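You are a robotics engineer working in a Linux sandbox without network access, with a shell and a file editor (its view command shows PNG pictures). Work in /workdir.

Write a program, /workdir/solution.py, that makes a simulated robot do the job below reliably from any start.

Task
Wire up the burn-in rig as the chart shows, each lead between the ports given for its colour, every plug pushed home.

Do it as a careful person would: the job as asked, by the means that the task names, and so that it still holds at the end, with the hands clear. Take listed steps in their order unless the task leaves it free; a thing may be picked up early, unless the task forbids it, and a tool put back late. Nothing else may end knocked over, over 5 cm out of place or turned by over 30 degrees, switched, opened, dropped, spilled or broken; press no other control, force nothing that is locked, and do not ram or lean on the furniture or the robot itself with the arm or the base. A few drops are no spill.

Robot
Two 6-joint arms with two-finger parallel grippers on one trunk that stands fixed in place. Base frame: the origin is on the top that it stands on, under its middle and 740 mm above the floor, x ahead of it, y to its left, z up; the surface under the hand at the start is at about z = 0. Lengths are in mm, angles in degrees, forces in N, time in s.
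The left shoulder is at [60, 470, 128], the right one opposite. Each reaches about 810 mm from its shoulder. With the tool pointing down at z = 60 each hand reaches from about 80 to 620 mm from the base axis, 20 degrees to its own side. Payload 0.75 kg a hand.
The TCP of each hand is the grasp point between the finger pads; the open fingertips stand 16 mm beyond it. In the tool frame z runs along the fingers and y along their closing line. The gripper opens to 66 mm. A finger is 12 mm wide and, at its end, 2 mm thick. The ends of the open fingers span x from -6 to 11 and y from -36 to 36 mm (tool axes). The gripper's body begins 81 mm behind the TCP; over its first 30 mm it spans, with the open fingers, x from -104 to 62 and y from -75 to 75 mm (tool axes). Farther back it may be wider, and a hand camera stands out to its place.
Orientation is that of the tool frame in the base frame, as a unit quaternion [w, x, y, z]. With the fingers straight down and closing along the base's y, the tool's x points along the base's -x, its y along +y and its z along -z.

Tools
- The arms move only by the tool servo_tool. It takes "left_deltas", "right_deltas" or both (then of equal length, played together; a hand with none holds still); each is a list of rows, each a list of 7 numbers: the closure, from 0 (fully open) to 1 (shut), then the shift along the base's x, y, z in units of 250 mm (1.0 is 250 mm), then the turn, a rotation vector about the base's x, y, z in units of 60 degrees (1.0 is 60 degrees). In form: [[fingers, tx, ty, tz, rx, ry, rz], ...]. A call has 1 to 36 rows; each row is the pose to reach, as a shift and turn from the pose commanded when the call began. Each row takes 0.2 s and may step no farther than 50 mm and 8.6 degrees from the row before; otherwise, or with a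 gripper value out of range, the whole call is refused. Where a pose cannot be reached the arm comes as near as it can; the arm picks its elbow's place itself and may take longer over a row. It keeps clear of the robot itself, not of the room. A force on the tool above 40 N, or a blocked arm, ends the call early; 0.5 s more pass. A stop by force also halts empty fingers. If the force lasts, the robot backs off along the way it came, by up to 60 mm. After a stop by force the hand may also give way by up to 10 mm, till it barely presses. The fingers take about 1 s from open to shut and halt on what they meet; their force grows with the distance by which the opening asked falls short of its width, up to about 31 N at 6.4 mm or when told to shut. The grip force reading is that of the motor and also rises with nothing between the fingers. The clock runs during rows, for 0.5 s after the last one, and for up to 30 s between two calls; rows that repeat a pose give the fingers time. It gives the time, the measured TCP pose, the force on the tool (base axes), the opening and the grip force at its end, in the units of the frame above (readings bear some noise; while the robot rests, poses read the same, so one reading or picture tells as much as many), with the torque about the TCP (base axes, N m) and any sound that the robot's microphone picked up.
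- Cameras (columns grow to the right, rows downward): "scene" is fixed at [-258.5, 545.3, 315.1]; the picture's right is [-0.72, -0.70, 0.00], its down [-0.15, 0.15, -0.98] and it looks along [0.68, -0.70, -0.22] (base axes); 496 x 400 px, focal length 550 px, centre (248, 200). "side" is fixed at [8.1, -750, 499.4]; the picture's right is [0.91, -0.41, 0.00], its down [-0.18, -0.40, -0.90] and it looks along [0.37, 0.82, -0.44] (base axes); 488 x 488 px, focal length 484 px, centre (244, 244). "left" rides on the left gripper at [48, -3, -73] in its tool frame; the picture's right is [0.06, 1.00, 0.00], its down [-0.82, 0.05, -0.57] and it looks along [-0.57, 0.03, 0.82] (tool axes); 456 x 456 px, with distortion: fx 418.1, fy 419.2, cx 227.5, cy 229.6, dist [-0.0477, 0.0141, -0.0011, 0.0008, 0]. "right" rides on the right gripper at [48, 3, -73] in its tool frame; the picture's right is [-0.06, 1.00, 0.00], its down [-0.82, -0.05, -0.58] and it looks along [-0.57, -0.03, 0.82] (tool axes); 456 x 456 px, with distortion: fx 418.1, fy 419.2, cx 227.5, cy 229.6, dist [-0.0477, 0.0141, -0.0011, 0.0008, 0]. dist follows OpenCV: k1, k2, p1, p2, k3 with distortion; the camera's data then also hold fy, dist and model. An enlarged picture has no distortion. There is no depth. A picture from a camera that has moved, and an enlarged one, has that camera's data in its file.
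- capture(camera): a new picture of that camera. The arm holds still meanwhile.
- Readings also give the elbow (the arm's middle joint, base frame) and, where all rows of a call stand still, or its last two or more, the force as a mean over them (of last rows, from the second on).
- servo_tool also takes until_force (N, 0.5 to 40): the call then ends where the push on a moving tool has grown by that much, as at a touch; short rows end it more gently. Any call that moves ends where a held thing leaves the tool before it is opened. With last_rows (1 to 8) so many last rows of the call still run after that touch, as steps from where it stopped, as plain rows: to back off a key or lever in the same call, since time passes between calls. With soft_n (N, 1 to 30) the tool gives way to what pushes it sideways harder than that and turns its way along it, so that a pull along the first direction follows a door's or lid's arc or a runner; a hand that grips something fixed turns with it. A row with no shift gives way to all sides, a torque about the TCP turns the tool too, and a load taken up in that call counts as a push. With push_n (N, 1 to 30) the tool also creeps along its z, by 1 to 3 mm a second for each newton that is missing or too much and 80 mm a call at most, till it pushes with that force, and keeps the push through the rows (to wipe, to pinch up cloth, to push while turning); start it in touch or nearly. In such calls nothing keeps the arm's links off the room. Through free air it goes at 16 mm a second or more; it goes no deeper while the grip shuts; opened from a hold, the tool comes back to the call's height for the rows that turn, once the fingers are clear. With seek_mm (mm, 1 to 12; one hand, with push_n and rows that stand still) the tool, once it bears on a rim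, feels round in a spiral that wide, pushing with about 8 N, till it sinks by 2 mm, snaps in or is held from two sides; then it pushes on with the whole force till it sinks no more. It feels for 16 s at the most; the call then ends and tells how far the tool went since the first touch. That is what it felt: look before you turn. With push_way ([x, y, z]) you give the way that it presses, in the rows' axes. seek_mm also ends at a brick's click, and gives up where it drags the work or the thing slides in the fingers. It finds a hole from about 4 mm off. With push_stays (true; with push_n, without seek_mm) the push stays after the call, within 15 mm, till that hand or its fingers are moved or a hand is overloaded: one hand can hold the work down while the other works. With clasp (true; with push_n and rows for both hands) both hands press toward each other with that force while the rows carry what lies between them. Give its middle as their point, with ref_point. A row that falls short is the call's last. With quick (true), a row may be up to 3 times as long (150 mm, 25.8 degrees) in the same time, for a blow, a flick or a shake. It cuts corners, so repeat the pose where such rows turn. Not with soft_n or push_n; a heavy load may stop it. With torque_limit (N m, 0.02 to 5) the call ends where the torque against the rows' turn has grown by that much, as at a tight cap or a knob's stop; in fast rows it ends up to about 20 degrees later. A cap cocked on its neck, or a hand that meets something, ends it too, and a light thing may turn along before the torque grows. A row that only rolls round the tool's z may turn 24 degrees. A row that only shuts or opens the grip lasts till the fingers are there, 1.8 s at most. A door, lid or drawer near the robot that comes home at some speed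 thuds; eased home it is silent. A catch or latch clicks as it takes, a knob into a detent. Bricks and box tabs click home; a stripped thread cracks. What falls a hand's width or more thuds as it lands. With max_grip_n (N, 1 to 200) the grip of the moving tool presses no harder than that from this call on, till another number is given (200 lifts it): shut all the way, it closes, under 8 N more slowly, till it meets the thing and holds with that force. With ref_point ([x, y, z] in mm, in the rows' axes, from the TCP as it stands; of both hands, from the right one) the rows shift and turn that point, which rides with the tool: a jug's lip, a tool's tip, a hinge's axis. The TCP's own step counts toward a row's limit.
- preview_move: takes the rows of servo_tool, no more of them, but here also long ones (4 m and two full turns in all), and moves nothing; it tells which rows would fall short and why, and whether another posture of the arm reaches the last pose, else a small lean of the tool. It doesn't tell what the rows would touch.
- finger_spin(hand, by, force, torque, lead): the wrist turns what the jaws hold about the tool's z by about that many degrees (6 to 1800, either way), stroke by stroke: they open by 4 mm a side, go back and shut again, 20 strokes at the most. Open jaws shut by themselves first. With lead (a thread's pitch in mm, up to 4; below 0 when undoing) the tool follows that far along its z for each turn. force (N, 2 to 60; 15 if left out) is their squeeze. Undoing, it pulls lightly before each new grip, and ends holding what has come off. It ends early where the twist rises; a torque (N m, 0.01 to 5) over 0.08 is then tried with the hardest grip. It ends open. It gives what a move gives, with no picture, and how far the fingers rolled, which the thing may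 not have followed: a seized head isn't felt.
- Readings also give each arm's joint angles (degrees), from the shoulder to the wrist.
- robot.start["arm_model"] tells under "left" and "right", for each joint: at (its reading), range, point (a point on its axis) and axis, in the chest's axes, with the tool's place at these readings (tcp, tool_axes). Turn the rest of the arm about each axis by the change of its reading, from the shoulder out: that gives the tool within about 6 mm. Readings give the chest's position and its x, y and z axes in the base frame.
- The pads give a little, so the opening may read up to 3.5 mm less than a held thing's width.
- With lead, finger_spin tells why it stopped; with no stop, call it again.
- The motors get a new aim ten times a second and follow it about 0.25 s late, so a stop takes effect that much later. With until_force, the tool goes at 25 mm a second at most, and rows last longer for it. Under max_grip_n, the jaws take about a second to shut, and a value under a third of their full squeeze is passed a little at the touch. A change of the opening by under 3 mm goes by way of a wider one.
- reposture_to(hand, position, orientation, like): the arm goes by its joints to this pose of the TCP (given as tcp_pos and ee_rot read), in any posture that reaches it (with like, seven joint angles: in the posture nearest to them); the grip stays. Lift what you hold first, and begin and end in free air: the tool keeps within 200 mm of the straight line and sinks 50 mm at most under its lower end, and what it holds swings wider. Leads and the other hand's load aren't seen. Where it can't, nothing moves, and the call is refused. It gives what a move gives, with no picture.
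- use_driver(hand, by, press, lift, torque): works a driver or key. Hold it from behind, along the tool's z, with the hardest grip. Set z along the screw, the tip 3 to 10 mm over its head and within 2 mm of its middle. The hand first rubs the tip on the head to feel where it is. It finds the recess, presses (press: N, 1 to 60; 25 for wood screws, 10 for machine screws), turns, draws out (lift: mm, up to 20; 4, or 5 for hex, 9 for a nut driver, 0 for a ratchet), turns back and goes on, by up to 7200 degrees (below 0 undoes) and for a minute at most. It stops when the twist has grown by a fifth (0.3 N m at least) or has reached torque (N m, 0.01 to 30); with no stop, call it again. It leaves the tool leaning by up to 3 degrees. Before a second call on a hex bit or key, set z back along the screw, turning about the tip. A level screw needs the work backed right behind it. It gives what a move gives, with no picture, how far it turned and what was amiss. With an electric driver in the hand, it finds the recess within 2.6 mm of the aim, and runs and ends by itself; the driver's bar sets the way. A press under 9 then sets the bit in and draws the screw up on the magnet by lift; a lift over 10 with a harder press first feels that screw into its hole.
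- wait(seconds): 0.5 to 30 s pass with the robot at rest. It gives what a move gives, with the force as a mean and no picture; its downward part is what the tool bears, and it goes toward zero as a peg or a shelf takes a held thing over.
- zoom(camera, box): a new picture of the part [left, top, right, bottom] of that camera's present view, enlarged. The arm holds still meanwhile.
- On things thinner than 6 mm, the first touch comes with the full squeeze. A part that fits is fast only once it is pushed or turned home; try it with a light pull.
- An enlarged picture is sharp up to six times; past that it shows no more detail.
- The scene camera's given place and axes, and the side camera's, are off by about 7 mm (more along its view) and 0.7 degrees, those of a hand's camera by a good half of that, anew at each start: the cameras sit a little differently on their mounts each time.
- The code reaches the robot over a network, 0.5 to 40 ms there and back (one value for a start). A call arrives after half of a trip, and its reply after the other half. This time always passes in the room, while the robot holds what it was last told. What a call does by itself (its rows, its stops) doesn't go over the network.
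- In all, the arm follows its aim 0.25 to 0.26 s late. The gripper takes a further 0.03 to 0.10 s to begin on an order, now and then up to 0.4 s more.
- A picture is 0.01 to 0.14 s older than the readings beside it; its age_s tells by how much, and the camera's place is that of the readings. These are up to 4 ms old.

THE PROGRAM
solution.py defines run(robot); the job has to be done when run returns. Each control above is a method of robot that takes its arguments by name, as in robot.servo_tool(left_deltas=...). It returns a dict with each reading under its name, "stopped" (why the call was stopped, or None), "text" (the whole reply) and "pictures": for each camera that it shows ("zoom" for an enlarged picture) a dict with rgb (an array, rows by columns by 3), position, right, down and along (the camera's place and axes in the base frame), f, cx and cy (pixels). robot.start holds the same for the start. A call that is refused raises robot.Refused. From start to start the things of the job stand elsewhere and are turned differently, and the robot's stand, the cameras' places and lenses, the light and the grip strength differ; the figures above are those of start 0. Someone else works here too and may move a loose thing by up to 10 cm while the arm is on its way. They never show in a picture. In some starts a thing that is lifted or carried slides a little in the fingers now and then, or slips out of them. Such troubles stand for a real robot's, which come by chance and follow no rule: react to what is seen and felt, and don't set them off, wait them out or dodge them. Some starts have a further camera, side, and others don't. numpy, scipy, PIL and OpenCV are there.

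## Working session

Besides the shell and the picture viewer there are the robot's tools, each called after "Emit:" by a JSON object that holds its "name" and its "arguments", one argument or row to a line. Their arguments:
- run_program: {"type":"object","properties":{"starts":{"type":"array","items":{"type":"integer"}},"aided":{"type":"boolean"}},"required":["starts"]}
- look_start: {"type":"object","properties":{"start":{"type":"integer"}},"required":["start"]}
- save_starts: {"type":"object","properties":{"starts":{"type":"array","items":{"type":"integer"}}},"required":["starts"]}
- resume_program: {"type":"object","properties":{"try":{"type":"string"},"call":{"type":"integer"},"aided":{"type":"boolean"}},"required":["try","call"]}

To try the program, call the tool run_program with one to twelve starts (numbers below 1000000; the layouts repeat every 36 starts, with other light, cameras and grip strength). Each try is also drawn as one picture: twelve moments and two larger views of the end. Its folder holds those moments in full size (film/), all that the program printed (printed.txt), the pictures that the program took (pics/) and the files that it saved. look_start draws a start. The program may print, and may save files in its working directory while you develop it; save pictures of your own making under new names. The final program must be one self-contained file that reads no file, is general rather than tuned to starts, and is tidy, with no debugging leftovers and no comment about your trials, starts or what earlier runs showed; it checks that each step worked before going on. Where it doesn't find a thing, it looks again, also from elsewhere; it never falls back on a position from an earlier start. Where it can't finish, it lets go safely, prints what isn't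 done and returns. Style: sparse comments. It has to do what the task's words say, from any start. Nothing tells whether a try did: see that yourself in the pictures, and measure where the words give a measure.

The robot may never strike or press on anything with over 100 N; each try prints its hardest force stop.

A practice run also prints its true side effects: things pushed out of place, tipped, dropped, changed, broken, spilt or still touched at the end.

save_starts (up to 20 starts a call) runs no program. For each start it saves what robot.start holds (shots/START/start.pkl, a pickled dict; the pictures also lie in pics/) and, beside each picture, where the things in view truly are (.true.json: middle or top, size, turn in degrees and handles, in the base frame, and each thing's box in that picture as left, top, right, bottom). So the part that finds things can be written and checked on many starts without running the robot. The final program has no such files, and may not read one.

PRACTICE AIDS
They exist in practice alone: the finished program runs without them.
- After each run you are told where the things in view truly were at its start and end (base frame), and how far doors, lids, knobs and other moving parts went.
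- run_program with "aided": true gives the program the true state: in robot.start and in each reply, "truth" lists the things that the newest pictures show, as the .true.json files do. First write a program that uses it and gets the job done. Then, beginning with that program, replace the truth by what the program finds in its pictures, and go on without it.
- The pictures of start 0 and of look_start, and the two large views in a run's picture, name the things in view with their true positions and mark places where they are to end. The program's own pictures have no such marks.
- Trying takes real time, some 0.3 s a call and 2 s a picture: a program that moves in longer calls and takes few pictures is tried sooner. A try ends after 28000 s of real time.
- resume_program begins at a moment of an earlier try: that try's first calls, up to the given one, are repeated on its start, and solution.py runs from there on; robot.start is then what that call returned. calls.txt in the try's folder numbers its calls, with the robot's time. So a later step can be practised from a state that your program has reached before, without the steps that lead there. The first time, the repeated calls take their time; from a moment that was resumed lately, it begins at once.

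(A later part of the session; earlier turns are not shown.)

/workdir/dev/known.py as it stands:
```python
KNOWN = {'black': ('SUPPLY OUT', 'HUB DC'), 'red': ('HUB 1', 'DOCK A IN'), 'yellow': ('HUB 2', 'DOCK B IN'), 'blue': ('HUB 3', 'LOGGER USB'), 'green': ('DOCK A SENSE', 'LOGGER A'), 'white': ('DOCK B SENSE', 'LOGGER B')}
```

View /workdir/v/sv.png

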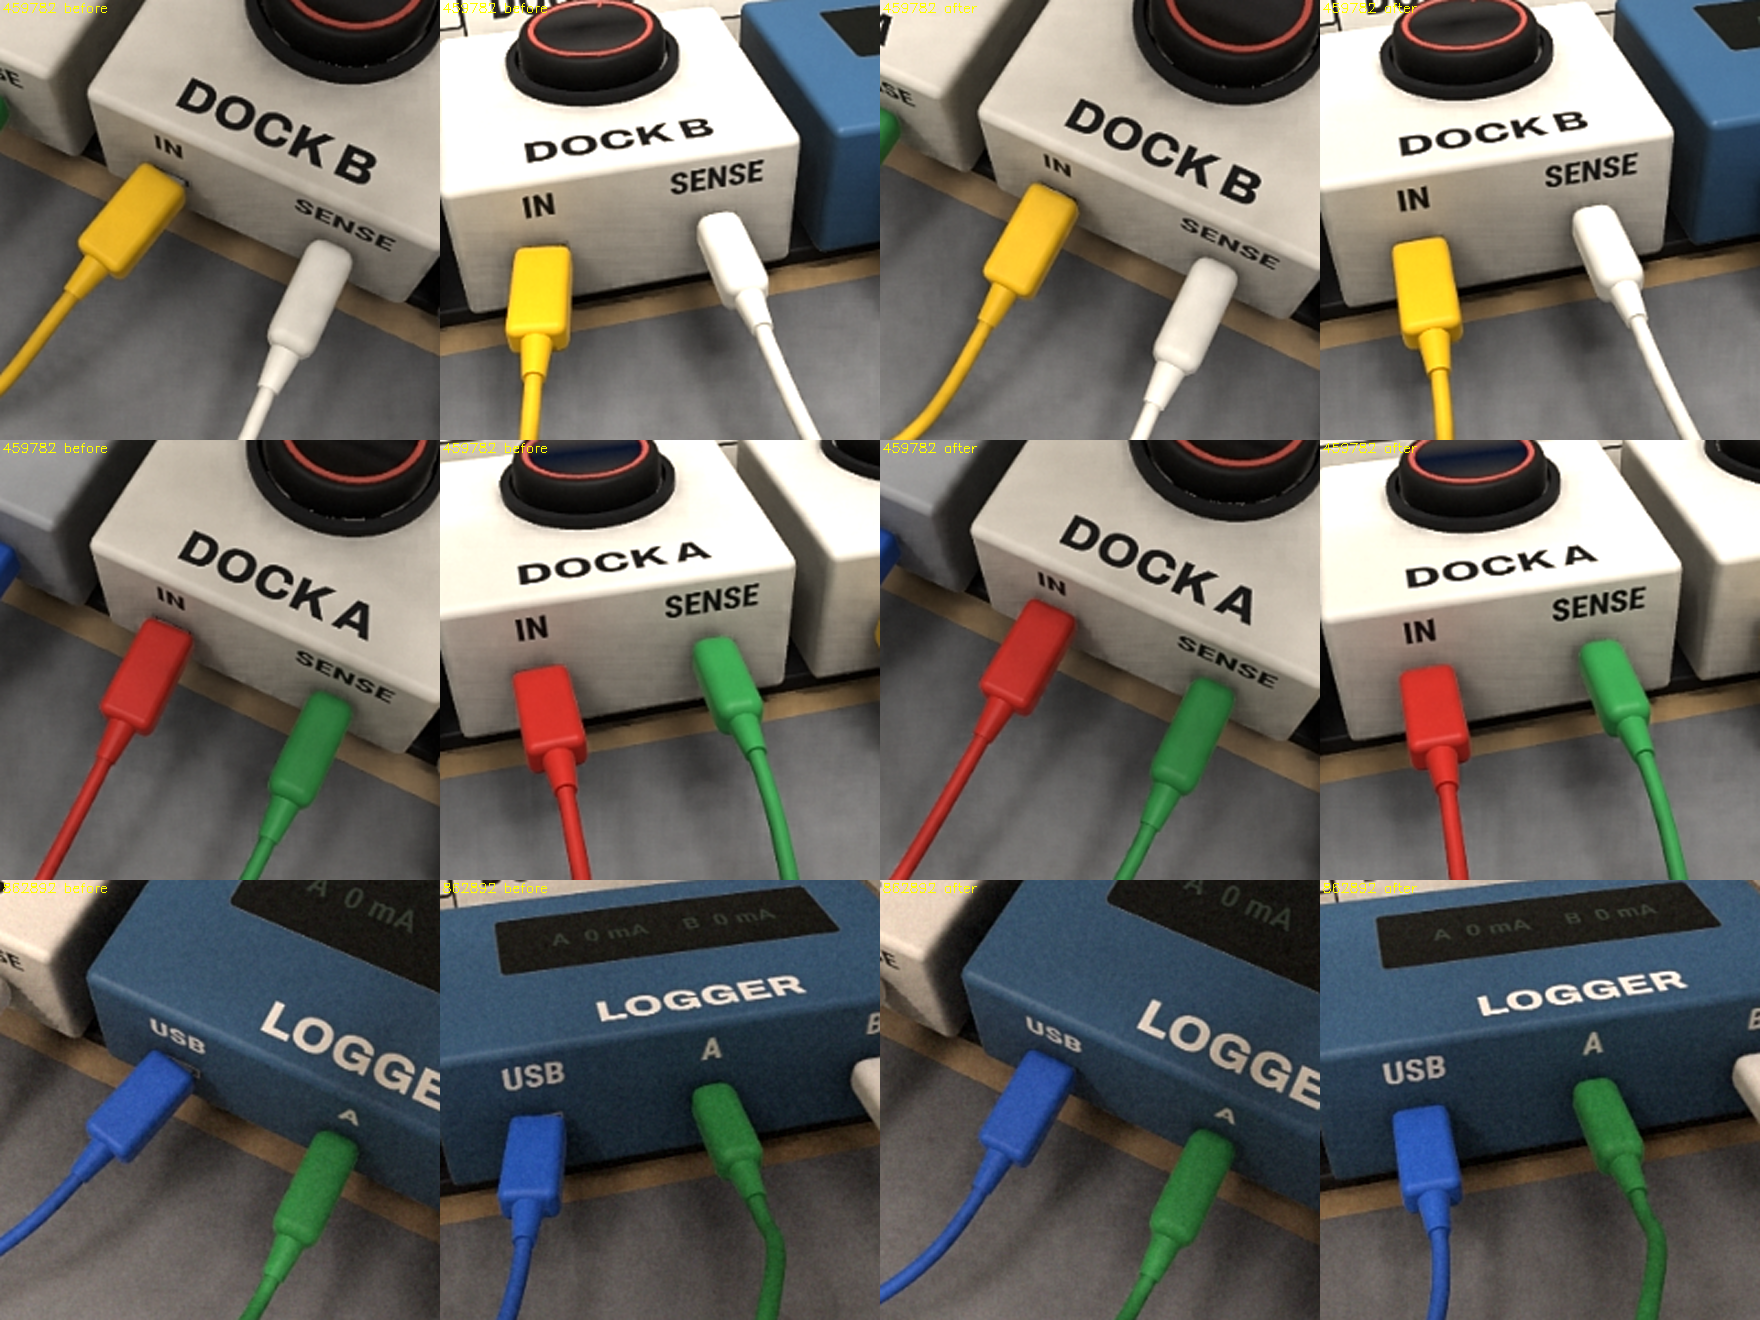

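```bash
cd /workdir; md5sum solution.py old/solution_final_b.py; wc solution.py; grep -n "open(\|imwrite\|truth\|\.save(\|pickle" solution.py | head; grep -n "#" solution.py | head -60; grep -n "print(" solution.py
```

```text
0b7ef1bb6ac1d9f08dad8f51d2f7b35e  solution.py
0b7ef1bb6ac1d9f08dad8f51d2f7b35e  old/solution_final_b.py
 1888 12546 96269 solution.py
21:# how the chart prints each lead's colour, against white paper
25:# the two ports of each lead, filled in when the chart is read
27:# port: kind, y, and the width, y and z of its label
44:# plug: length, width, height and corner radius of its body, length of its metal tip
47:# length of the boot behind a plug; radius and length of a cable
49:# box: grey of its case, grey of its print
51:# lettering on the lids: box, text, x, y, width, height
60:# openings of the fingers: the widest, and one that holds a plug hard but cannot crush a cable
62:# the edge of a fingertip in the hand's frame, and how fast the finger widens and thickens from there
474:    # spread of the unknowns: base pose, camera mount, joint zeros, joint gains
476:    # why the arm trails its command: offset of the commanded pose, joint friction, sag, and a rest that drifts
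1390:    # middle and reach of the bench
1392:    # shifts of a plug: to nudge it clear, to park it out of another lead's way, to bring it within reach of an arm
1396:    # what each hand's camera looks at to cover the bench: x, y, distance, lean, yaw
1409:        # a fit that has too little to go on ends in one of the last three
1636:        # a light touch shows whether a cable is caught too; if so, take hold above it
1673:        # in the shade of the fingers white looks like the mat
1700:                # the snap comes a little short of home
1743:            # a plug on edge is tipped over, one way or the other
1873:                print('Trying again:', trouble)
1884:        print('Stopped:', trouble)
1888:        print('Not done:', ', '.join(todo) or 'the last check of the plugs')
```

```bash
cd /workdir; cat src/g_job.py
```

```text
def squared(plug, gap):
    """A plug in the hand's frame once the pads have closed on it, or None if they have closed on something else."""
    slack = -0.2 if 'usb' in plug.kind else 0.3
    fits = [k for k, size in ((1, plug.width), (2, plug.height)) if -2 < gap - size < slack]
    if not fits:
        return None
    k = max(fits, key=lambda k: abs(plug.T[1, k]))
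    ahead = unit(plug.T[:3, 0] * [1, 0, 1])
    side = Y * np.sign(-ahead[0])
    R = np.transpose([ahead, side, np.cross(ahead, side)]) @ turn(X * 90 * (k == 2 and 'usb' in plug.kind))
    return plug.at(pose(plug.middle * [1, 0, 1] - R @ plug.centre, R))


def takes(arm, grasp):
    return headroom(grasp.T, grasp.gap, 3) > -1 and arm.reaches(grasp.T, above(grasp.T))


def serves(arm, held, port):
    """Whether the arm can plug in what it holds like this."""
    T = socket(port) @ inverse(held.T)
    return (held.T[1, 1] > 0.7 and headroom(T, 25, 3) > 0
            and arm.reaches(moved(T, 6 * X), moved(T, [-45, 0, CARRY_Z - PORT_Z])))


def as_held(plug, grasp):
    return squared(plug.at(inverse(grasp.T) @ plug.T), plug.breadth - 1)


class Job:
    BLOCKED = 2.2
    # middle and reach of the bench
    WHOLE = (-200, 10), 460
    # shifts of a plug: to nudge it clear, to park it out of another lead's way, to bring it within reach of an arm
    NUDGES = np.array([s for s in product((-25, 0, 25, 50), (-40, -22, 0, 22, 40), [0]) if any(s)], float)
    PARKS = lattice((-35, 0, 30, 60), np.arange(-120, 121, 15))
    RELAYS = lattice(np.arange(-130, 181, 22), np.arange(-300, 301, 15))
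    # what each hand's camera looks at to cover the bench: x, y, distance, lean, yaw
    STATIONS = {'left': [(-90, 120, 300, 35, -25), (-210, 100, 360, 15, -35), (-190, 290, 360, 12, -10),
                         (-80, 290, 300, 30, 15)],
                'right': [(-90, -20, 300, 35, 25), (-220, -60, 360, 12, 20), (-220, -250, 360, 15, -40),
                          (-90, -290, 300, 28, -15), (-90, -150, 300, 30, 0)]}

    def __init__(self, robot):
        self.robot, self.bench = robot, Bench()
        self.arms = [Arm(robot, 'left'), Arm(robot, 'right')]
        self.out = list(self.arms)
        self.tries, self.doubts = dict.fromkeys(PORTS, 0), dict.fromkeys(PORTS, 0)
        self.surveyed, self.doubted, self.searches, self.pressed = False, None, 0, []
        self.chance = np.random.default_rng(0)
        # a fit that has too little to go on ends in one of the last three
        self.faults = Trouble, robot.Refused, ValueError, LookupError, cv2.error

    def use(self, arm):
        """Take the other arm out of the way."""
        others, self.out = [a for a in self.out if a is not arm], list(self.arms)
        for other in others:
            other.travel(other.base @ pose([260, 390 * other.sign, 220], attitude(0)))
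        self.out = [arm]

    def nearest(self, place):
        return sorted(self.arms, key=lambda arm: -arm.sign * carry(inverse(arm.base), place)[1])

    def view_from(self, arm, T, seated=False):
        arm.travel(T)
        return arm.look().without([] if seated else self.bench.seated.values())

    def sweep(self, arm, stations, seated=False, z=5):
        """A picture for each station, from as near its direction as the arm can come."""
        self.use(arm)
        arm.opening, views = GAP, []
        changes = sorted(product(range(0, 31, 6), range(-75, 76, 15)), key=lambda c: 2.5 * c[0] + abs(c[1]))
        for x, y, distance, lean, yaw in stations:
            poses = (arm.vantage(np.array([x, y, z]), distance, lean + a, yaw + b) for a, b in changes)
            T = next((T for T in poses if T is not None), None)
            if T is not None:
                views.append(self.view_from(arm, T, seated))
        return views

    def begin(self):
        """Calibrate both arms against the rig, and their cameras against their fingers."""
        first = {arm: [arm.look(self.robot.start['pictures'][arm.side])] for arm in self.arms}
        for arm, views in first.items():
            for x, y, tilt in ((300, 150, 10), (260, 120, 20), (300, 220, 5), (340, 130, -5), (240, 180, 15)):
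                if not arm.fixes:
                    arm.move(pose([x, y * arm.sign, 200], attitude(tilt)), hold=1)
                    views.append(arm.look())
            if not arm.fixes:
                raise Trouble('the rig was not found')
        for arm, views in first.items():
            y = carry(arm.base, [400, 0, 0])[1] + arm.sign * np.array([130, 0, 150, 240, 190])
            for extra in (0, 12, -12):
                views += self.sweep(arm, zip((-60, -90, -150, -80, -40), y, (200, 300, 340, 280, 170),
                                             (52, 38, 25, 30, 25), arm.sign * np.array([-10, -35, 0, 25, -50]) + extra))
                if arm.find_fingers(views):
                    break

    def read_chart(self):
        """Look along the back of the rig until every name on the chart has been read."""
        entries = []
        for (z, lean), y in product(((140, 65), (90, 52), (190, 72)), (-150, -70, 120, 200, 280, 30, -230)):
            for view in self.sweep(self.nearest([0, y, 0])[0], [(130 + 0.36 * z, y, 410, lean, 0)], z=z):
                entries += chart_entries(view)
            if chart := wiring(entries):
                return CHART.update(chart)
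        raise Trouble('the chart could not be read')

    def survey(self):
        """Look the bench over. A missing plug is sought at each lump of its colour, and next time from elsewhere."""
        bench, views = self.bench, []
        shift = np.array([(0, 0, 0, 0, 0), (45, -40, -50, 20, 15), (-70, 70, 40, -8, -20)][self.searches % 3])
        for arm in sorted(self.arms, key=lambda a: a not in self.out):
            views += self.sweep(arm, self.STATIONS[arm.side] + shift * [1, arm.sign, 1, 1, arm.sign])
        bench.note(views, *self.WHOLE)
        for colour in bench.missing():
            places = blobs([view.without(bench.loose) for view in views], colour, *self.WHOLE)
            for place in places[:2 + self.searches]:
                if colour in bench.missing():
                    with suppress(Unseen):
                        self.close_ups(self.nearest(place)[0], place, (0, 60, -60)[self.searches % 3])
        bench.follow_cables(views)
        self.surveyed, self.searches = True, self.searches + 1 if bench.missing() else 0
        return views

    def close_ups(self, arm, place, facing):
        """Three pictures of a place from directions far enough apart to show how high things lie."""
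        self.use(arm)
        options = [(attitude(lean, yaw)[:, 2], yaw, arm.vantage(place, 175, lean, yaw))
                   for lean in (8, 22, 35, 47, 58) for yaw in range(-120, 121, 20)]
        options = [o for o in options if o[2] is not None]
        if len(options) < 3:
            raise Unseen
        rays, yaws = np.array([o[0] for o in options]), np.array([o[1] for o in options])
        triples = np.array(list(combinations(range(len(options)), 3)))
        a, b, c = rays[triples.T]
        spread = norm(np.cross(b - a, c - a)) / norm(np.array([b - a, c - b, a - c])).max(0)
        merit = 4 * np.minimum(spread, 0.5) + rays[triples, 2].mean(1) * -1.5 - np.ptp(yaws[triples], axis=1) / 400
        merit += (rays[triples] @ attitude(25, facing)[:, 2]).max(1)
        chosen = sorted(triples[merit.argmax()], key=lambda k: yaws[k])
        if abs(yaws[chosen[0]] - facing) < abs(yaws[chosen[2]] - facing):
            chosen.reverse()
        arm.opening = GAP
        views = [self.view_from(arm, options[k][2]) for k in chosen]
        self.bench.note(views, place, 100)
        return views

    def inspect(self, arm, plug):
        """The plug as it lies now, and what is around it."""
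        for _ in range(2):
            views, before = self.close_ups(arm, plug.middle - 6 * plug.T[:3, 0], plug.yaw), plug
            alike = [p for p in self.bench.loose if (p.colour, p.kind) == (plug.colour, plug.kind)]
            plug = min(alike, key=lambda p: norm(p.middle - before.middle), default=None)
            if plug is None:
                break
            if norm(plug.middle - before.middle) < 25:
                return plug, Clutter(views, plug.middle - 6 * plug.T[:3, 0], self.bench.plugs())
            if len(self.bench.open_ports(plug.colour)) == 2:
                break
        raise Unseen

    def direct_arm(self, plug, port, arms=None):
        """An arm that can both take the plug and plug it in, if there is one."""
        for tilt, arm in product((25, 32, 15, 3), arms or self.nearest((plug.middle + socket(port)[:3, 3]) / 2)):
            grasp = Grasp(plug.middle, plug.yaw, tilt)
            if takes(arm, grasp) and serves(arm, as_held(plug, grasp), port):
                return arm
        return None

    def fetching_arm(self, plug):
        """The nearest arm that can take the plug at all."""
        arms = self.nearest(plug.middle)
        return next((arm for flip, arm, tilt in product((0, 180), arms, (25, 32, 15, 3))
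                     if takes(arm, Grasp(plug.middle, plug.yaw + flip, tilt))), arms[0])

    def handy(self, plug, port):
        """Whether one arm could take a plug from here to its port, even if it came to lie a little differently."""
        return all(self.direct_arm(plug.at(moved(plug.T, [6, y, 0, 0, 0, -y])), port) for y in (-10, 10))

    def plan(self):
        """The plug to move next, its port, and the shifts to choose from if it is only to be laid elsewhere."""
        layout = self.bench.layout()
        outlook = {lead: cost + 2 * len(lead.loose) + 0.5 * max(sum(map(self.tries.get, CHART[lead.colour])) - 8, 0)
                   for lead, cost in layout.outlook.items()}
        lead, best = min(outlook, key=outlook.get), (0.9, None)
        if len(lead.loose) == 2 and layout.outlook[lead] > 1.2:
            for plug, port in (move for other in outlook for move in other.errands):
                for _, ease, laid in layout.places(plug, self.PARKS)[:5]:
                    ease -= 0.8 * self.tries[port]
                    if ease > best[0]:
                        ease -= 0.7 * (self.handy(plug, port) and not self.handy(laid, port))
                        best = max(best, (ease, (plug, port, self.PARKS)), key=lambda offer: offer[0])
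        if best[1]:
            return best[1]
        _, moves, _ = min(lead.ways, key=lambda way: way[0] + 0.6 * sum(not self.direct_arm(*move) for move in way[1]))
        plug, port = moves[0]
        taut = any(norm(p.tail - seated_in(port).tail) > LEAD - 20 for p in lead.loose if p is not plug)
        return plug, port, self.RELAYS if taut and not self.tries[port] else None

    def step(self):
        """Bring one plug nearer to its port."""
        plug, port, shifts = self.plan()
        self.tries[port] += 1
        arm = self.direct_arm(plug, port) or self.fetching_arm(plug)
        plug, clutter = self.inspect(arm, plug)
        if (self.direct_arm(plug, port) or arm) is not arm and not self.direct_arm(plug, port, [arm]):
            arm = self.direct_arm(plug, port)
            plug, clutter = self.inspect(arm, plug)
        grasps, doubt = self.grasps(arm, plug, port, clutter), self.doubts[port]
        grasp = next((g for g in grasps if g.firm), None)
        blocked = grasp is None or grasp.harm + doubt > self.BLOCKED
        if blocked:
            grasp = min(grasps, key=lambda g: g.cost + g.firm * max(doubt, 0) + min(doubt, 0) * self.chance.random())
        self.confirm(arm, plug, grasp)
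        self.surveyed, self.doubts[port] = False, min(doubt, 0) - 0.8 if blocked else max(doubt, 0) + 1.2
        self.straddle(arm, plug, grasp)
        if blocked:
            return self.nudge(arm, plug, grasp)
        held = self.pick(arm, plug, grasp)
        self.doubts[port] = 0
        if shifts is None and serves(arm, held, port) and self.plug_in(arm, held, port):
            self.bench.move(plug, seated_in(port))
            self.let_go(arm)
            self.surveyed = bool(self.bench.open_ports(plug.colour))
        else:
            self.lay_down(arm, plug, held, port, self.RELAYS if shifts is None else shifts)

    def grasps(self, arm, plug, port, clutter):
        """The grasps that this arm can make, the best first. Those from which it can plug in count as better."""
        tried, found = set(), []
        for grasp in clutter.grasps(plug):
            kind, entry = (grasp.yaw, grasp.tilt, grasp.firm), moved(grasp.T, grasp.run * turn(Z * plug.yaw)[:, 0])
            if kind not in tried and min(headroom(T, grasp.gap, 3) for T in (entry, grasp.T)) > -1:
                tried.add(kind)
                if takes(arm, grasp):
                    found.append(grasp)
        if not found:
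            raise Trouble(f'there is no way to get at the {plug.colour} plug')
        return sorted(found, key=lambda g: g.cost + 1.5 * (not serves(arm, as_held(plug, g), port)))

    def confirm(self, arm, plug, grasp):
        """Look from just above that the plug is still there, unless it has since been found in the same place."""
        arm.opening = grasp.gap + 14
        now = plug.fitted([self.view_from(arm, above(grasp.T), seated=True)], [3, 3, 0.3, 1, 1, 6])
        shifted = now.match < 0.3 or norm((now.middle - plug.middle) @ plug.T[:3, :3] / [5, 2.5, 5]) > 1
        if shifted and (self.doubted is None or norm(self.doubted.middle - plug.middle) > 2):
            self.doubted = plug
            raise Unseen

    def descend(self, arm, T):
        """Says whether the fingers got all the way down."""
        way = T[:3, 2]
        near = moved(T, -14 * way)
        arm.move(near, speed=45)
        for _ in range(3):
            if abs(between(arm.hand, near)[:3] @ T[:3, 1]) < 0.8:
                break
            arm.arrive(near, way)
        arm.move(T, speed=18, touch=4)
        high = between(T, arm.hand)[2]
        if abs(high) > 1.2 and (high < 3.8 or arm.force[2] < 3):
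            arm.arrive(T, way, 3)
        return between(T, arm.hand)[2] < 3.8

    def straddle(self, arm, plug, grasp):
        """Bring the open fingers down around a plug; wider, if one of them lands on it."""
        entry = moved(grasp.T, grasp.run * turn(Z * plug.yaw)[:, 0])
        if grasp.run:
            arm.move(above(entry), speed=80)
        for wider in (0, 3.2, 6.4):
            arm.opening = grasp.gap + wider
            if self.descend(arm, entry):
                break
        if grasp.run:
            arm.move(grasp.T, speed=20, touch=4)

    def pick(self, arm, plug, grasp):
        """Grip and lift the plug. Gives it with its pose in the hand's frame."""
        # a light touch shows whether a cable is caught too; if so, take hold above it
        arm.grip(plug.breadth - 1.5)
        if arm.gap > plug.breadth + 0.6:
            arm.grip(grasp.gap + 2)
            for _ in range(3):
                if abs(arm.arrive(moved(grasp.T, max(plug.middle[2] - grasp.low - 0.5, 1.5) * Z), Z, 2)[2]) < 0.7:
                    break
            arm.grip(plug.breadth - 1.5)
        if arm.gap > plug.breadth + 0.6:
            raise Trouble(f'something is caught with the {plug.colour} plug')
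        arm.grip(HOLD)
        held = squared(plug.at(inverse(arm.hand) @ plug.T), arm.gap)
        if not held:
            raise Trouble(f'the fingers closed to {arm.gap} mm on the {plug.colour} plug')
        ahead = turn(Z * plug.yaw)[:, 0]
        back = grasp.back and not self.bench.tautens(plug.middle, -grasp.back * ahead)
        clear = moved(arm.hand, -grasp.back * ahead + 1.5 * Z if back else -6 * ahead + 8 * Z)
        arm.move(clear, moved(clear, 28 * Z), speed=50)
        return held

    def in_hand(self, arm, held):
        """Look where the plug sits in the fingers, and correct held by that. Gives the picture, or None if unsure."""
        if arm.gap < 6:
            raise Trouble(f'the {held.colour} plug slipped out of the fingers')
        view = arm.look()
        view.hide_only_pads(arm.gap)
        expected = held.at(view.hand @ held.T)

        def merit(fit):
            """Only a very good match is believed if it means that the plug has slid far."""
            slip = inverse(expected.T) @ fit.T
            x, _, z = abs(carry(slip, held.tip * X) - held.tip * X)
            return fit.match + fit.match ** 8 / 2 - 0.02 * x - 0.05 * z - 0.015 * abs(turn_of(slip[:3, :3])[1])

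        guesses = [expected.at(expected.shifted(np.array([4 * slide, 0, slide, 0, pitch, 0])))
                   for pitch, slide in product((0, -14, 14), (0, -1, 1))]
        plug = max((guess.fitted([view], [1.5, 0.5, 1, 1, 6, 1], (3, 1.5, 0.8)) for guess in guesses), key=merit)
        # in the shade of the fingers white looks like the mat
        if plug.match < 0.45 or plug.fill < 0.8 and plug.colour != 'white':
            return None
        held.T = inverse(view.hand) @ plug.T
        return view

    def push(self, arm, held, mouth):
        """Put the tip in the mouth of a port and press until the plug snaps home. Says whether it did."""
        def hand_at(x):
            return moved(mouth, x * X) @ inverse(held.T)

        def tip():
            return carry(arm.hand @ held.T, held.tip * X) - mouth[:3, 3]

        arm.heard.discard('snap')
        for slack in np.linspace(0.6, 1.4, 9):
            arm.arrive(hand_at(-held.tip - 2), X)
            if abs(tip()[1:]).max() < slack:
                arm.move(hand_at(4 - held.tip), speed=10, touch=0)
                if norm(tip()[1:]) < 1.9 or tip()[0] > 3.2:
                    break
        else:
            return False
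        for force in (3, 6, 9, 12, 15):
            before = tip()[0]
            arm.press(hand_at(min(before - held.tip + 4, 2)), force * X)
            if 'snap' in arm.heard:
                # the snap comes a little short of home
                arm.press(hand_at(2), max(force + 2, 9) * X)
                return True
            on_rim = tip()[0] - before < 0.5 and before < 1 and force > 3
            if on_rim or tip()[0] > held.tip + 4.5:
                break
        return False

    def plug_in(self, arm, held, port):
        """Says whether the plug is now home; if not, it is still in the hand."""
        def hand_at(x, z=0):
            return moved(socket(port), [x, 0, z]) @ inverse(held.T)

        mark = next(m for m in MARKS if m.name == port)
        arm.travel(hand_at(-45, CARRY_Z - PORT_Z), speed=120, above=CARRY_Z - 5)
        arm.move(hand_at(-held.tip - 24), hand_at(-held.tip - 14), speed=60, hold=1)
        for offset in ((0, 0, 0), (0, 0, 0.9), (0, 0, -0.9), (0, 1, 0), (0, -1, 0)):
            view = self.in_hand(arm, held)
            if view is None or headroom(hand_at(0), arm.gap, 0) < 0 or arm.posture(hand_at(3), elbow=25) is None:
                break
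            mouth = moved(socket(port), offset)
            uv, score = mark.find(view, 10)
            if score > 0.7:
                steps = view.px(mark.place + mark.axes) - view.px(mark.place)
                mouth = moved(mouth, np.linalg.solve(steps.T, uv - view.px(mark.place)) @ mark.axes)
            if self.push(arm, held, mouth):
                return True
            arm.move(hand_at(-held.tip - 14), speed=30, hold=1)
        arm.move(moved(arm.hand, [-15, 0, 25]), speed=60)
        return False

    def let_go(self, arm):
        """Ease off, open the fingers a little and draw them back."""
        if arm.opening <= max(HOLD, arm.gap - 0.5):
            arm.send([moved(arm.command, between(arm.command, arm.aim(arm.q, np.zeros(6))) * s) for s in (0.5, 1)])
            arm.grip(arm.gap + 9)
        T = arm.hand
        if T[2, 3] < 70:
            arm.move(moved(T, -16 * T[:3, 2]), above(T), speed=70)

    def lay_down(self, arm, plug, held, port, shifts):
        """Lay the plug in a clear place, if possible one from where an arm can take it to its port."""
        def hand_for(laid):
            # a plug on edge is tipped over, one way or the other
            rolls = (0,) if abs(held.T[1, 1]) > 0.7 else (54, 126)[::(-1) ** self.tries[port]]
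            poses = (laid.shifted(np.array([0, 0, 0, roll, 0, 0])) @ inverse(held.T) for roll in rolls)
            poses = (moved(T, Z * max(1.5, 1.5 - headroom(T, arm.gap + 9))) for T in poses)
            return next((T for T in poses if T[2, 3] < 35 and arm.reaches(T, moved(T, CARRY_Z * Z))), None)

        best, goal = np.inf, None
        for cost, _, laid in self.bench.layout().places(plug, shifts):
            if cost < best and hand_for(laid) is not None:
                cost += 0 if self.handy(laid, port) else 0.7 if shifts is self.PARKS else 4
                if cost < best:
                    best, goal = cost, laid
        if goal is None:
            raise Trouble(f'there is no place to lay the {plug.colour} plug')
        T = hand_for(goal)
        arm.travel(moved(T, (CARRY_Z - 5) * Z), speed=120, above=CARRY_Z - 5)
        arm.move(moved(T, 13 * Z), speed=90)
        arm.move(T, speed=30)
        self.bench.move(plug, goal)
        self.let_go(arm)

    def nudge(self, arm, plug, grasp):
        """Slide the plug a little way aside, so that it comes free of what lies on or against it."""
        layout = self.bench.layout()
        lead = layout.leads[plug.colour]

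        def cost(shift):
            laid, passing = (plug.at(moved(plug.T, shift * share)) for share in (1, 0.4))
            return (sum(other.hinders(laid) for other in layout.others(lead)) + lead.after(plug, laid).strain
                    + sum(crowds(p, passing) * (3 if p.port else 0.7) for p in self.bench.plugs() if p is not plug)
                    + 9 * ramp(abs(laid.middle[:2] - [-155, 20]), np.array([85, 300]), np.array([185, 450])).sum()
                    + norm(shift) / 100 + self.chance.random() / 3)

        arm.grip(plug.breadth - 2 if grasp.firm else HOLD)
        start = moved(grasp.T, (-6 if grasp.gap == HOLD else 1.5) * Z)
        for shift in sorted(self.NUDGES, key=cost):
            T = moved(start, shift)
            if headroom(T, arm.gap + 9) > 0 and arm.reaches(T, above(T)) and not self.bench.tautens(plug.middle, shift):
                arm.move(start, T, speed=35, touch=0)
                arm.move(moved(grasp.T, shift + 2 * Z), speed=20, touch=0)
                self.bench.move(plug, plug.at(moved(plug.T, shift)))
                break
        self.let_go(arm)

    def check(self, ports):
        """Look at these ports again. Says whether all their plugs were home."""
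        verdicts = []
        for box in list(SHADES)[::1 if self.arms[0] in self.out else -1]:
            row = [port for port in PORTS if port.startswith(box) and port in ports]
            for pair in (row[k:k + 2] for k in range(0, len(row), 2)):
                y = np.mean([PORTS[port][1] for port in pair])
                arm = self.nearest([0, y, 0])[0]
                stations = [(-25, y, 190, 15, -30 * arm.sign), (-15, y, 190, 42, 10 * arm.sign)]
                views = self.sweep(arm, stations, seated=True)
                verdicts += [self.check_port(arm, port, views) for port in pair]
        return all(verdicts)

    def check_port(self, arm, port, views):
        """Says whether the plug was home. One that stands out, is askew or is hard to see is gripped and pressed in."""
        bench, home = self.bench, seated_in(port)
        guesses = (home.at(home.T @ pose(x * X, turn(Z * yaw))) for x in (0, -6) for yaw in (0, -12, 12, -22, 22))
        plug = max((guess.fitted(views, [2, 0.5, 0.2, 3, 4, 5]) for guess in guesses), key=lambda p: p.score)
        hole = max((mark.find(view, 4)[1] for mark in MARKS if mark.name == port for view in views), default=0)
        seen, presses = plug.score > 0.5, self.pressed.count(port)
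        there = seen or port in bench.seated and hole < 0.8
        snug = plug.T[0, 3] > -0.6 - presses and abs(plug.yaw) < 6 + 5 * presses
        if there and port in bench.seated and (snug if seen else presses):
            return True
        if there and self.press_in(arm, port, plug if seen else home, views):
            bench.loose = [p for p in bench.loose if p.colour != home.colour or norm(p.middle - home.middle) > 15]
            bench.seated[port] = seated_in(port)
        elif bench.seated.pop(port, None):
            self.surveyed = False
        return False

    def press_in(self, arm, port, plug, views):
        """Says whether there was a plug to press."""
        others = [p for p in self.bench.plugs() if norm(p.middle - plug.middle) > 15]
        clutter = Clutter(views, plug.middle, [plug, *others])
        grasp = min(self.grasps(arm, plug, port, clutter), key=lambda g: g.cost + 50 * (not g.firm))
        arm.opening = grasp.gap
        arm.travel(above(grasp.T))
        self.pressed.append(port)
        self.straddle(arm, plug, grasp)
        arm.grip(HOLD)
        there = arm.gap > plug.height - 2
        root = plug.T[:3, 3]
        goal = pose(root + max(-root[0], 0) * X, turn(-plug.yaw * Z)) @ pose(-root) @ arm.hand
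        for force in (5, 9, 12) if there else ():
            arm.press(goal, force * X)
        self.let_go(arm)
        return there

    def recover(self):
        """Put down whatever a hand still holds."""
        self.surveyed = False
        for arm in self.arms:
            if arm.opening == HOLD and headroom(arm.hand, arm.gap) > 8:
                T = moved(arm.hand, min(-70 - arm.hand[0, 3], 0) * X)
                with suppress(*self.faults):
                    arm.move(T, moved(T, (6 - headroom(T, arm.gap + 9)) * Z), speed=50)
            with suppress(*self.faults):
                self.let_go(arm)

    def run(self):
        """Says whether every plug was seen to be home in the end."""
        self.begin()
        self.read_chart()
        for _ in range(120):
            try:
                if any('pop' in arm.heard for arm in self.arms):
                    for arm in self.arms:
                        arm.heard.clear()
                    self.pressed.clear()
                    self.check(list(self.bench.seated))
                elif len(self.bench.seated) == len(PORTS):
                    if self.check(PORTS) and not any('pop' in arm.heard for arm in self.arms):
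                        return True
                elif not self.surveyed:
                    self.survey()
                elif self.bench.loose:
                    self.step()
                elif self.searches < 9:
                    self.check(PORTS.keys() - self.bench.seated)
                    self.surveyed = False
                else:
                    break
            except Unseen:
                self.surveyed = False
            except self.faults as trouble:
                print('Trying again:', trouble)
                self.recover()
        return False


def run(robot):
    job, done = Job(robot), False
    try:
        done = job.run()
        job.use(None)
    except job.faults as trouble:
        print('Stopped:', trouble)
        job.recover()
    if not done:
        todo = [f'no plug in {port}' for port in PORTS if port not in job.bench.seated]
        print('Not done:', ', '.join(todo) or 'the last check of the plugs')
```

```bash
cd /workdir; ls src dev; grep -n "def " src/c_*.py | head -60; cat dev/mk.sh; cat dev/x_res.py; cat dev/x_log.py
```

```text
dev:
__pycache__
all36.py
ba0.pkl
ba0.py
bench36.pkl
c1.py
c2.py
c3.py
c4.py
cache36.py
cam.py
core.py
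e1.py
ed.py
fits.pkl
fits2.pkl
g1.py
kin.py
known.py
l1.py
ld.py
lg.sh
m.py
mk.sh
mont.py
mont2.py
o1.txt
o2.txt
obs.pkl
obs2.pkl
p1.py
p2.py
p3.py
plot.py
plugs36.pkl
q1.py
q2.py
q3.py
q4.py
q5.py
r1.py
r2.py
r3.py
r4.py
r5.py
r6.py
r7.py
r8.py
r9.py
rig.py
s1.py
s10.py
s11.py
s12.py
s13.py
s14.py
s15.py
s16.py
s17.py
s18.py
s2.py
s3.py
s4.py
s5.py
s9.py
s9b.py
sm.py
surv13.pkl
sv.py
t1.py
t2.py
t3.py
t4.py
t5.py
t6.py
t7.py
t8.py
u1.py
u2.py
u3.py
u4.py
vis.py
x1.py
x2.py
x3.py
x4.py
x5.py
x6.py
x7.py
x_arc.py
x_arr.py
x_common.py
x_log.py
x_res.py
z1.py

src:
a_head.py
b_view.py
c_arm.py
d_plug.py
e_clutter.py
f_bench.py
g_job.py
1:def finger_points(gap, depths):
11:def skyline(P):
17:def headroom(T, gap, margin=8):
35:    def __init__(self, robot, side):
55:    def chain(self, q):
66:    def camera(self, q):
79:    def hand_at(self, q):
85:    def base(self):
89:    def hand(self):
92:    def solve(self, T, q, model=None):
104:    def posture(self, T, elbow=36):
115:    def reaches(self, *poses):
118:    def read(self, reply):
126:    def listen(self, reply):
132:    def calibrate(self, view, information):
147:    def view(self, picture):
155:    def look(self, picture=None):
168:    def vantage(self, place, distance, lean, yaw):
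174:    def find_fingers(self, views):
186:    def send(self, poses):
201:    def lag_terms(self, q, way):
207:    def aim(self, q, way):
211:    def short_of(self, q):
214:    def follow(self, path, hold, touch):
236:    def line(self, A, B, q, speed):
247:    def play(self, path, hold=0, touch=np.inf):
255:    def move(self, *poses, speed=150, hold=0, touch=np.inf):
262:    def travel(self, T, speed=190, above=45):
282:    def arrive(self, T, way, run=4.0):
291:    def press(self, T, force):
299:    def grip(self, opening):
#!/bin/bash
# usage: mk.sh experiment.py
cd /workdir; cat src/[a-y]_*.py > solution.py; cp solution.py dev/core.py; cat dev/known.py >> dev/core.py; echo 'CHART.update(KNOWN)' >> dev/core.py
if [ $# -gt 0 ]; then cat dev/known.py "$@" >> solution.py; else python3 -c "s=open('solution.py').read(); open('solution.py','w').write(s.rstrip()+'\n')"; fi; python3 -m py_compile solution.py

_MODEL = {'left': {'at': [52.91, 25.01, 0.0, 48.51, 0.06, 107.28, 52.83], 'range': [[-175.0, 175.0], [-104.0, 70.0], [0.0, 0.0], [2.0, 178.0], [-175.0, 175.0], [-105.0, 126.0], [-175.0, 175.0]], 'point': [[60.0, 470.0, -48.0], [60.0, 470.0, 0.0], [60.0, 470.0, 0.0], [169.0, 325.8, 246.7], [284.7, 172.8, 303.5], [342.5, 96.3, 331.9], [341.6, 97.4, 227.1]], 'axis': [[0.0, 0.0, -1.0], [0.7977, 0.6031, 0.0], [0.0, 0.0, 0.0], [0.7977, 0.6031, 0.0], [-0.5783, 0.7649, -0.2838], [0.7978, 0.6029, -0.001], [0.0092, -0.0105, 0.9999]], 'slides': [False, False, False, False, False, False, False], 'tcp': [340.8, 98.4, 132.1], 'tool_axes': [[-1.0, 0.0009, 0.0084], [0.001, 0.9999, 0.0105], [-0.0084, 0.0105, -0.9999]]}, 'right': {'at': [50.59, 10.85, 0.0, 67.92, -0.02, 101.87, 50.47], 'range': [[-175.0, 175.0], [-104.0, 70.0], [0.0, 0.0], [2.0, 178.0], [-175.0, 175.0], [-105.0, 126.0], [-175.0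, 175.0]], 'point': [[60.0, -470.0, -48.0], [60.0, -470.0, 0.0], [60.0, -470.0, 0.0], [133.0, -381.2, 283.5], [257.5, -229.6, 322.4], [319.8, -153.8, 341.9], [319.1, -154.8, 237.1]], 'axis': [[0.0, 0.0, 1.0], [-0.7726, 0.6349, 0.0], [0.0, 0.0, 0.0], [-0.7726, 0.6349, 0.0], [0.6227, 0.7578, 0.1946], [-0.7726, 0.6349, -0.0004], [-0.0069, -0.009, -0.9999]], 'slides': [False, False, False, False, False, False, False], 'tcp': [318.5, -155.6, 142.1], 'tool_axes': [[-1.0, -0.0011, 0.0062], [-0.0012, 1.0, -0.009], [-0.0061, -0.009, -0.9999]]}}
_run2 = run
_rc2 = Job.read_chart
def _read2(s):
    _rc2(s); s.bench.seated = {p: seated_in(p) for p in PORTS}
Job.read_chart = _read2
def run(robot):
    _print(list(robot.start))
    robot.start.setdefault('arm_model', _MODEL)
    robot.start['pictures'] = {side: robot.capture(camera=side)['pictures'][side] for side in ('left', 'right')}
    _run2(robot)
import pickle, time, traceback
np.set_printoptions(linewidth=200, suppress=True, precision=1)
_N = [0]; _T0 = time.time(); _CLK = [0]; _JOB = []
def keep(tag, view=None, **kw):
    if view is not None:
        kw.update({k: view.__dict__[k] for k in ('size', 'f', 'c', 'dist', 'T', 'hand', 'q', 'reported')}, rgb=view.rgb.astype(np.uint8))
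    with open('log.pkl', 'ab') as f: pickle.dump(dict(tag=tag, **kw), f)
def say(*a):
    with open('say.txt', 'a') as f: _print(f'[{_CLK[0]:.0f}s v{_N[0] - 1}]', *a, file=f)
_print = print
def print(*a):
    _print(*a); say('!!', *a)
    if isinstance(a[-1], Exception) and not isinstance(a[-1], Trouble): say(traceback.format_exc())
def show(p): return f"{p.colour} {p.kind} {p.middle.round(1).tolist()} y{p.yaw:.0f} r{np.degrees(np.arctan2(p.T[2,1],p.T[2,2])):.0f} p{np.degrees(np.arcsin(p.T[2,0])):.0f} m{p.match:.2f} f{p.fill:.2f}"
def brief(p): return f"{p.colour[:3]}{p.kind[-1]}({p.middle[0]:.0f},{p.middle[1]:.0f},{p.yaw:.0f}{',EDGE' * bool(p.on_edge)}{f',m{p.score:.2f}' * bool(p.score < .65)})"
def gshow(g): return g and f"tilt {g.tilt} yaw {g.yaw:.0f} low {g.low:.1f} gap {g.gap:.1f} run {g.run} back {g.back} cost {g.cost:.1f} harm {g.harm:.1f}{' BOOT' * (not g.firm)}"
def dump(ps): return [(p.colour, p.kind, p.T) for p in ps]
def hook(cls, name, before=None, after=None):
    f = getattr(cls, name)
    def g(self, *a, **k):
        if before: before(self, *a, **k)
        try: r = f(self, *a, **k)
        except Unseen:
            if name in ('inspect', 'confirm'): say('!! unseen in', name)
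            raise
        if after: after(self, r, *a, **k)
        return r
    setattr(cls, name, g)
def _look(self, v, *a, **k):
    v.n = _N[0]; keep('view', v, n=_N[0], gap=self.gap, side=self.side, seated=dump(_JOB[0].bench.seated.values())); _N[0] += 1
hook(Job, '__init__', after=lambda s, r, *a: _JOB.append(s))
hook(Arm, 'look', after=_look)
def _sent(self, r, *a, **k):
    _CLK[0] = self.reply['clock']; self.force = np.array(self.reply[self.side + '_ft_force'])
    extra = [t for t in self.reply['text'].split('\n') if t and not t.startswith(('left', 'right', 'chest', 'clock', 'truth'))]
    if extra or self.reply['stopped']: say('  text', self.reply['stopped'], extra)
    if norm(self.force) > 30: say('  force', self.force)
    if time.time() - _T0 > 5400: raise SystemExit('too long')
hook(Arm, 'send', after=_sent)
hook(Arm, 'find_fingers', after=lambda s, r, *a: r or say('!! fingers', r))
hook(Arm, 'grip', after=lambda s, r, gap, **k: gap > 16 or say('  grip', round(gap, 1), s.gap, s.reply[s.side + '_grip_force'], 'low', carry(s.hand, [TIP_BACK, 0, TIP_Z])[2].round(1)))
_H = [None, None]
hook(Arm, 'press', after=lambda s, r, T, F: say('  press', norm(F), _H[0] and between(socket(_H[1]), s.hand @ _H[0].T), s.force))
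def _arms(s): keep('arms', arms=[{k: v for k, v in a.__dict__.items() if k not in ('robot', 'reply')} for a in s.arms])
hook(Job, 'begin', after=lambda s, r: (say('begin', s.arms[0].x[:3]), _arms(s)))
def _surv(s, r, *a):
    say('survey', *map(brief, s.bench.loose), *(['!! missing', s.bench.missing()] if s.bench.missing() else []))
    say('  under', *[f'{a[:3]}<{b[:3]}:{n:.0f}/{c}' for (a, b), (n, c) in s.bench.under.items() if c and (s.bench.open_ports(a) or s.bench.open_ports(b))])
    keep('survey', n=_N[0] - 1, views=[v.n for v in r], loose=dump(s.bench.loose), seated=dict(zip(s.bench.seated, dump(s.bench.seated.values()))), courses=s.bench.courses, under=s.bench.under, tries=s.tries)
hook(Job, 'survey', after=_surv)
hook(Clutter, '__init__', after=lambda s, r, views, *a: setattr(s, 'views', views))
def _inspected(s, r, arm, plug):
    plug, c = r
    say('  seen', arm.side, show(plug))
    keep('clutter', n=_N[0] - 1, views=[v.n for v in c.views], points=c.points, colours=c.colours, plugs=dump(c.plugs), target=c.plugs.index(plug))
hook(Job, 'inspect', after=_inspected)
hook(Job, 'confirm')
hook(Job, 'plan', after=lambda s, r: say('PLAN', brief(r[0]), r[1], {id(None): '', id(s.PARKS): 'park', id(s.RELAYS): 'relay'}[id(r[2])], f'outlook {min(s.bench.layout().outlook.values()):.1f} real {time.time() - _T0:.0f}'))
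hook(Job, 'straddle', before=lambda s, arm, plug, g: say('  pick', gshow(g)))
hook(Job, 'descend', after=lambda s, r, arm, T, *a: say('  down' if r else '  !! blocked', T[:3, 3], between(T, arm.hand), arm.force))
def _inh0(s, arm, held): _H[0] = held; held.was = held.T
def _inh(s, r, arm, held):
    d = between(np.eye(4), inverse(held.was) @ held.T)
    say('  in hand', d, '!! unsure' * (r is None), '!! slid' * bool(norm(d[:3]) > 3))
    keep('inhand', n=_N[0] - 1, colour=held.colour, kind=held.kind, before=held.was, after=held.T)
hook(Job, 'in_hand', before=_inh0, after=_inh)
def _pin(s, arm, held, port): _H[:] = held, port
_A = [0]
hook(Arm, 'arrive', after=lambda *a: _A.append(norm(a[0].force)))
hook(Job, 'push', before=lambda *a: _A.clear(), after=lambda s, r, *a: say('  aims', len(_A), np.array(_A), '!! push failed' * (not r)))
hook(Job, 'plug_in', before=_pin, after=lambda s, r, arm, held, port: say('  SEATED' if r else '  !! NOT SEATED', port, len(s.bench.seated) + r))
hook(Bench, 'move', after=lambda s, r, plug, goal: goal.port or say('  LAY', brief(goal)))
hook(Job, 'nudge', before=lambda s, arm, plug, *a: say('  NUDGE'))
hook(Job, 'check', before=lambda s, p: say('check', len(p)), after=lambda s, r, *a: say('checked', r))
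def _cp(s, arm, port, views): _H[0] = None; keep('check', n=_N[0] - 1, port=port, views=[v.n for v in views])
hook(Job, 'check_port', before=_cp, after=lambda s, r, arm, port, v: r or say('  !! port', port, 'kept' if port in s.bench.seated else 'EMPTY'))
hook(Job, 'press_in', before=lambda s, arm, port, p, v: say('  PRESS', port, p.T[0, 3].round(1), show(p)))
_ce = chart_entries
def chart_entries(view):
    E = list(_ce(view))
    say('chart', *[f'{c[:3]}:{list(PORTS)[s.argmax()]}:{s.max():.2f}/{s.max() - np.sort(s)[-2]:.2f}' + ' !! WRONG' * (list(PORTS)[s.argmax()] not in KNOWN[c]) for c, s in E]); keep('chart', n=view.n)
    return E
_rc = Job.read_chart
def _read(s):
    _rc(s)
    say('CHART ok' if CHART == KNOWN else f'!! CHART {CHART}')
Job.read_chart = _read
_run = run
def run(robot):
    try: _run(robot)
    except SystemExit: say('!! too long')
    except BaseException:
        say('!!', traceback.format_exc()); raise
    say('END real', round(time.time() - _T0))
```

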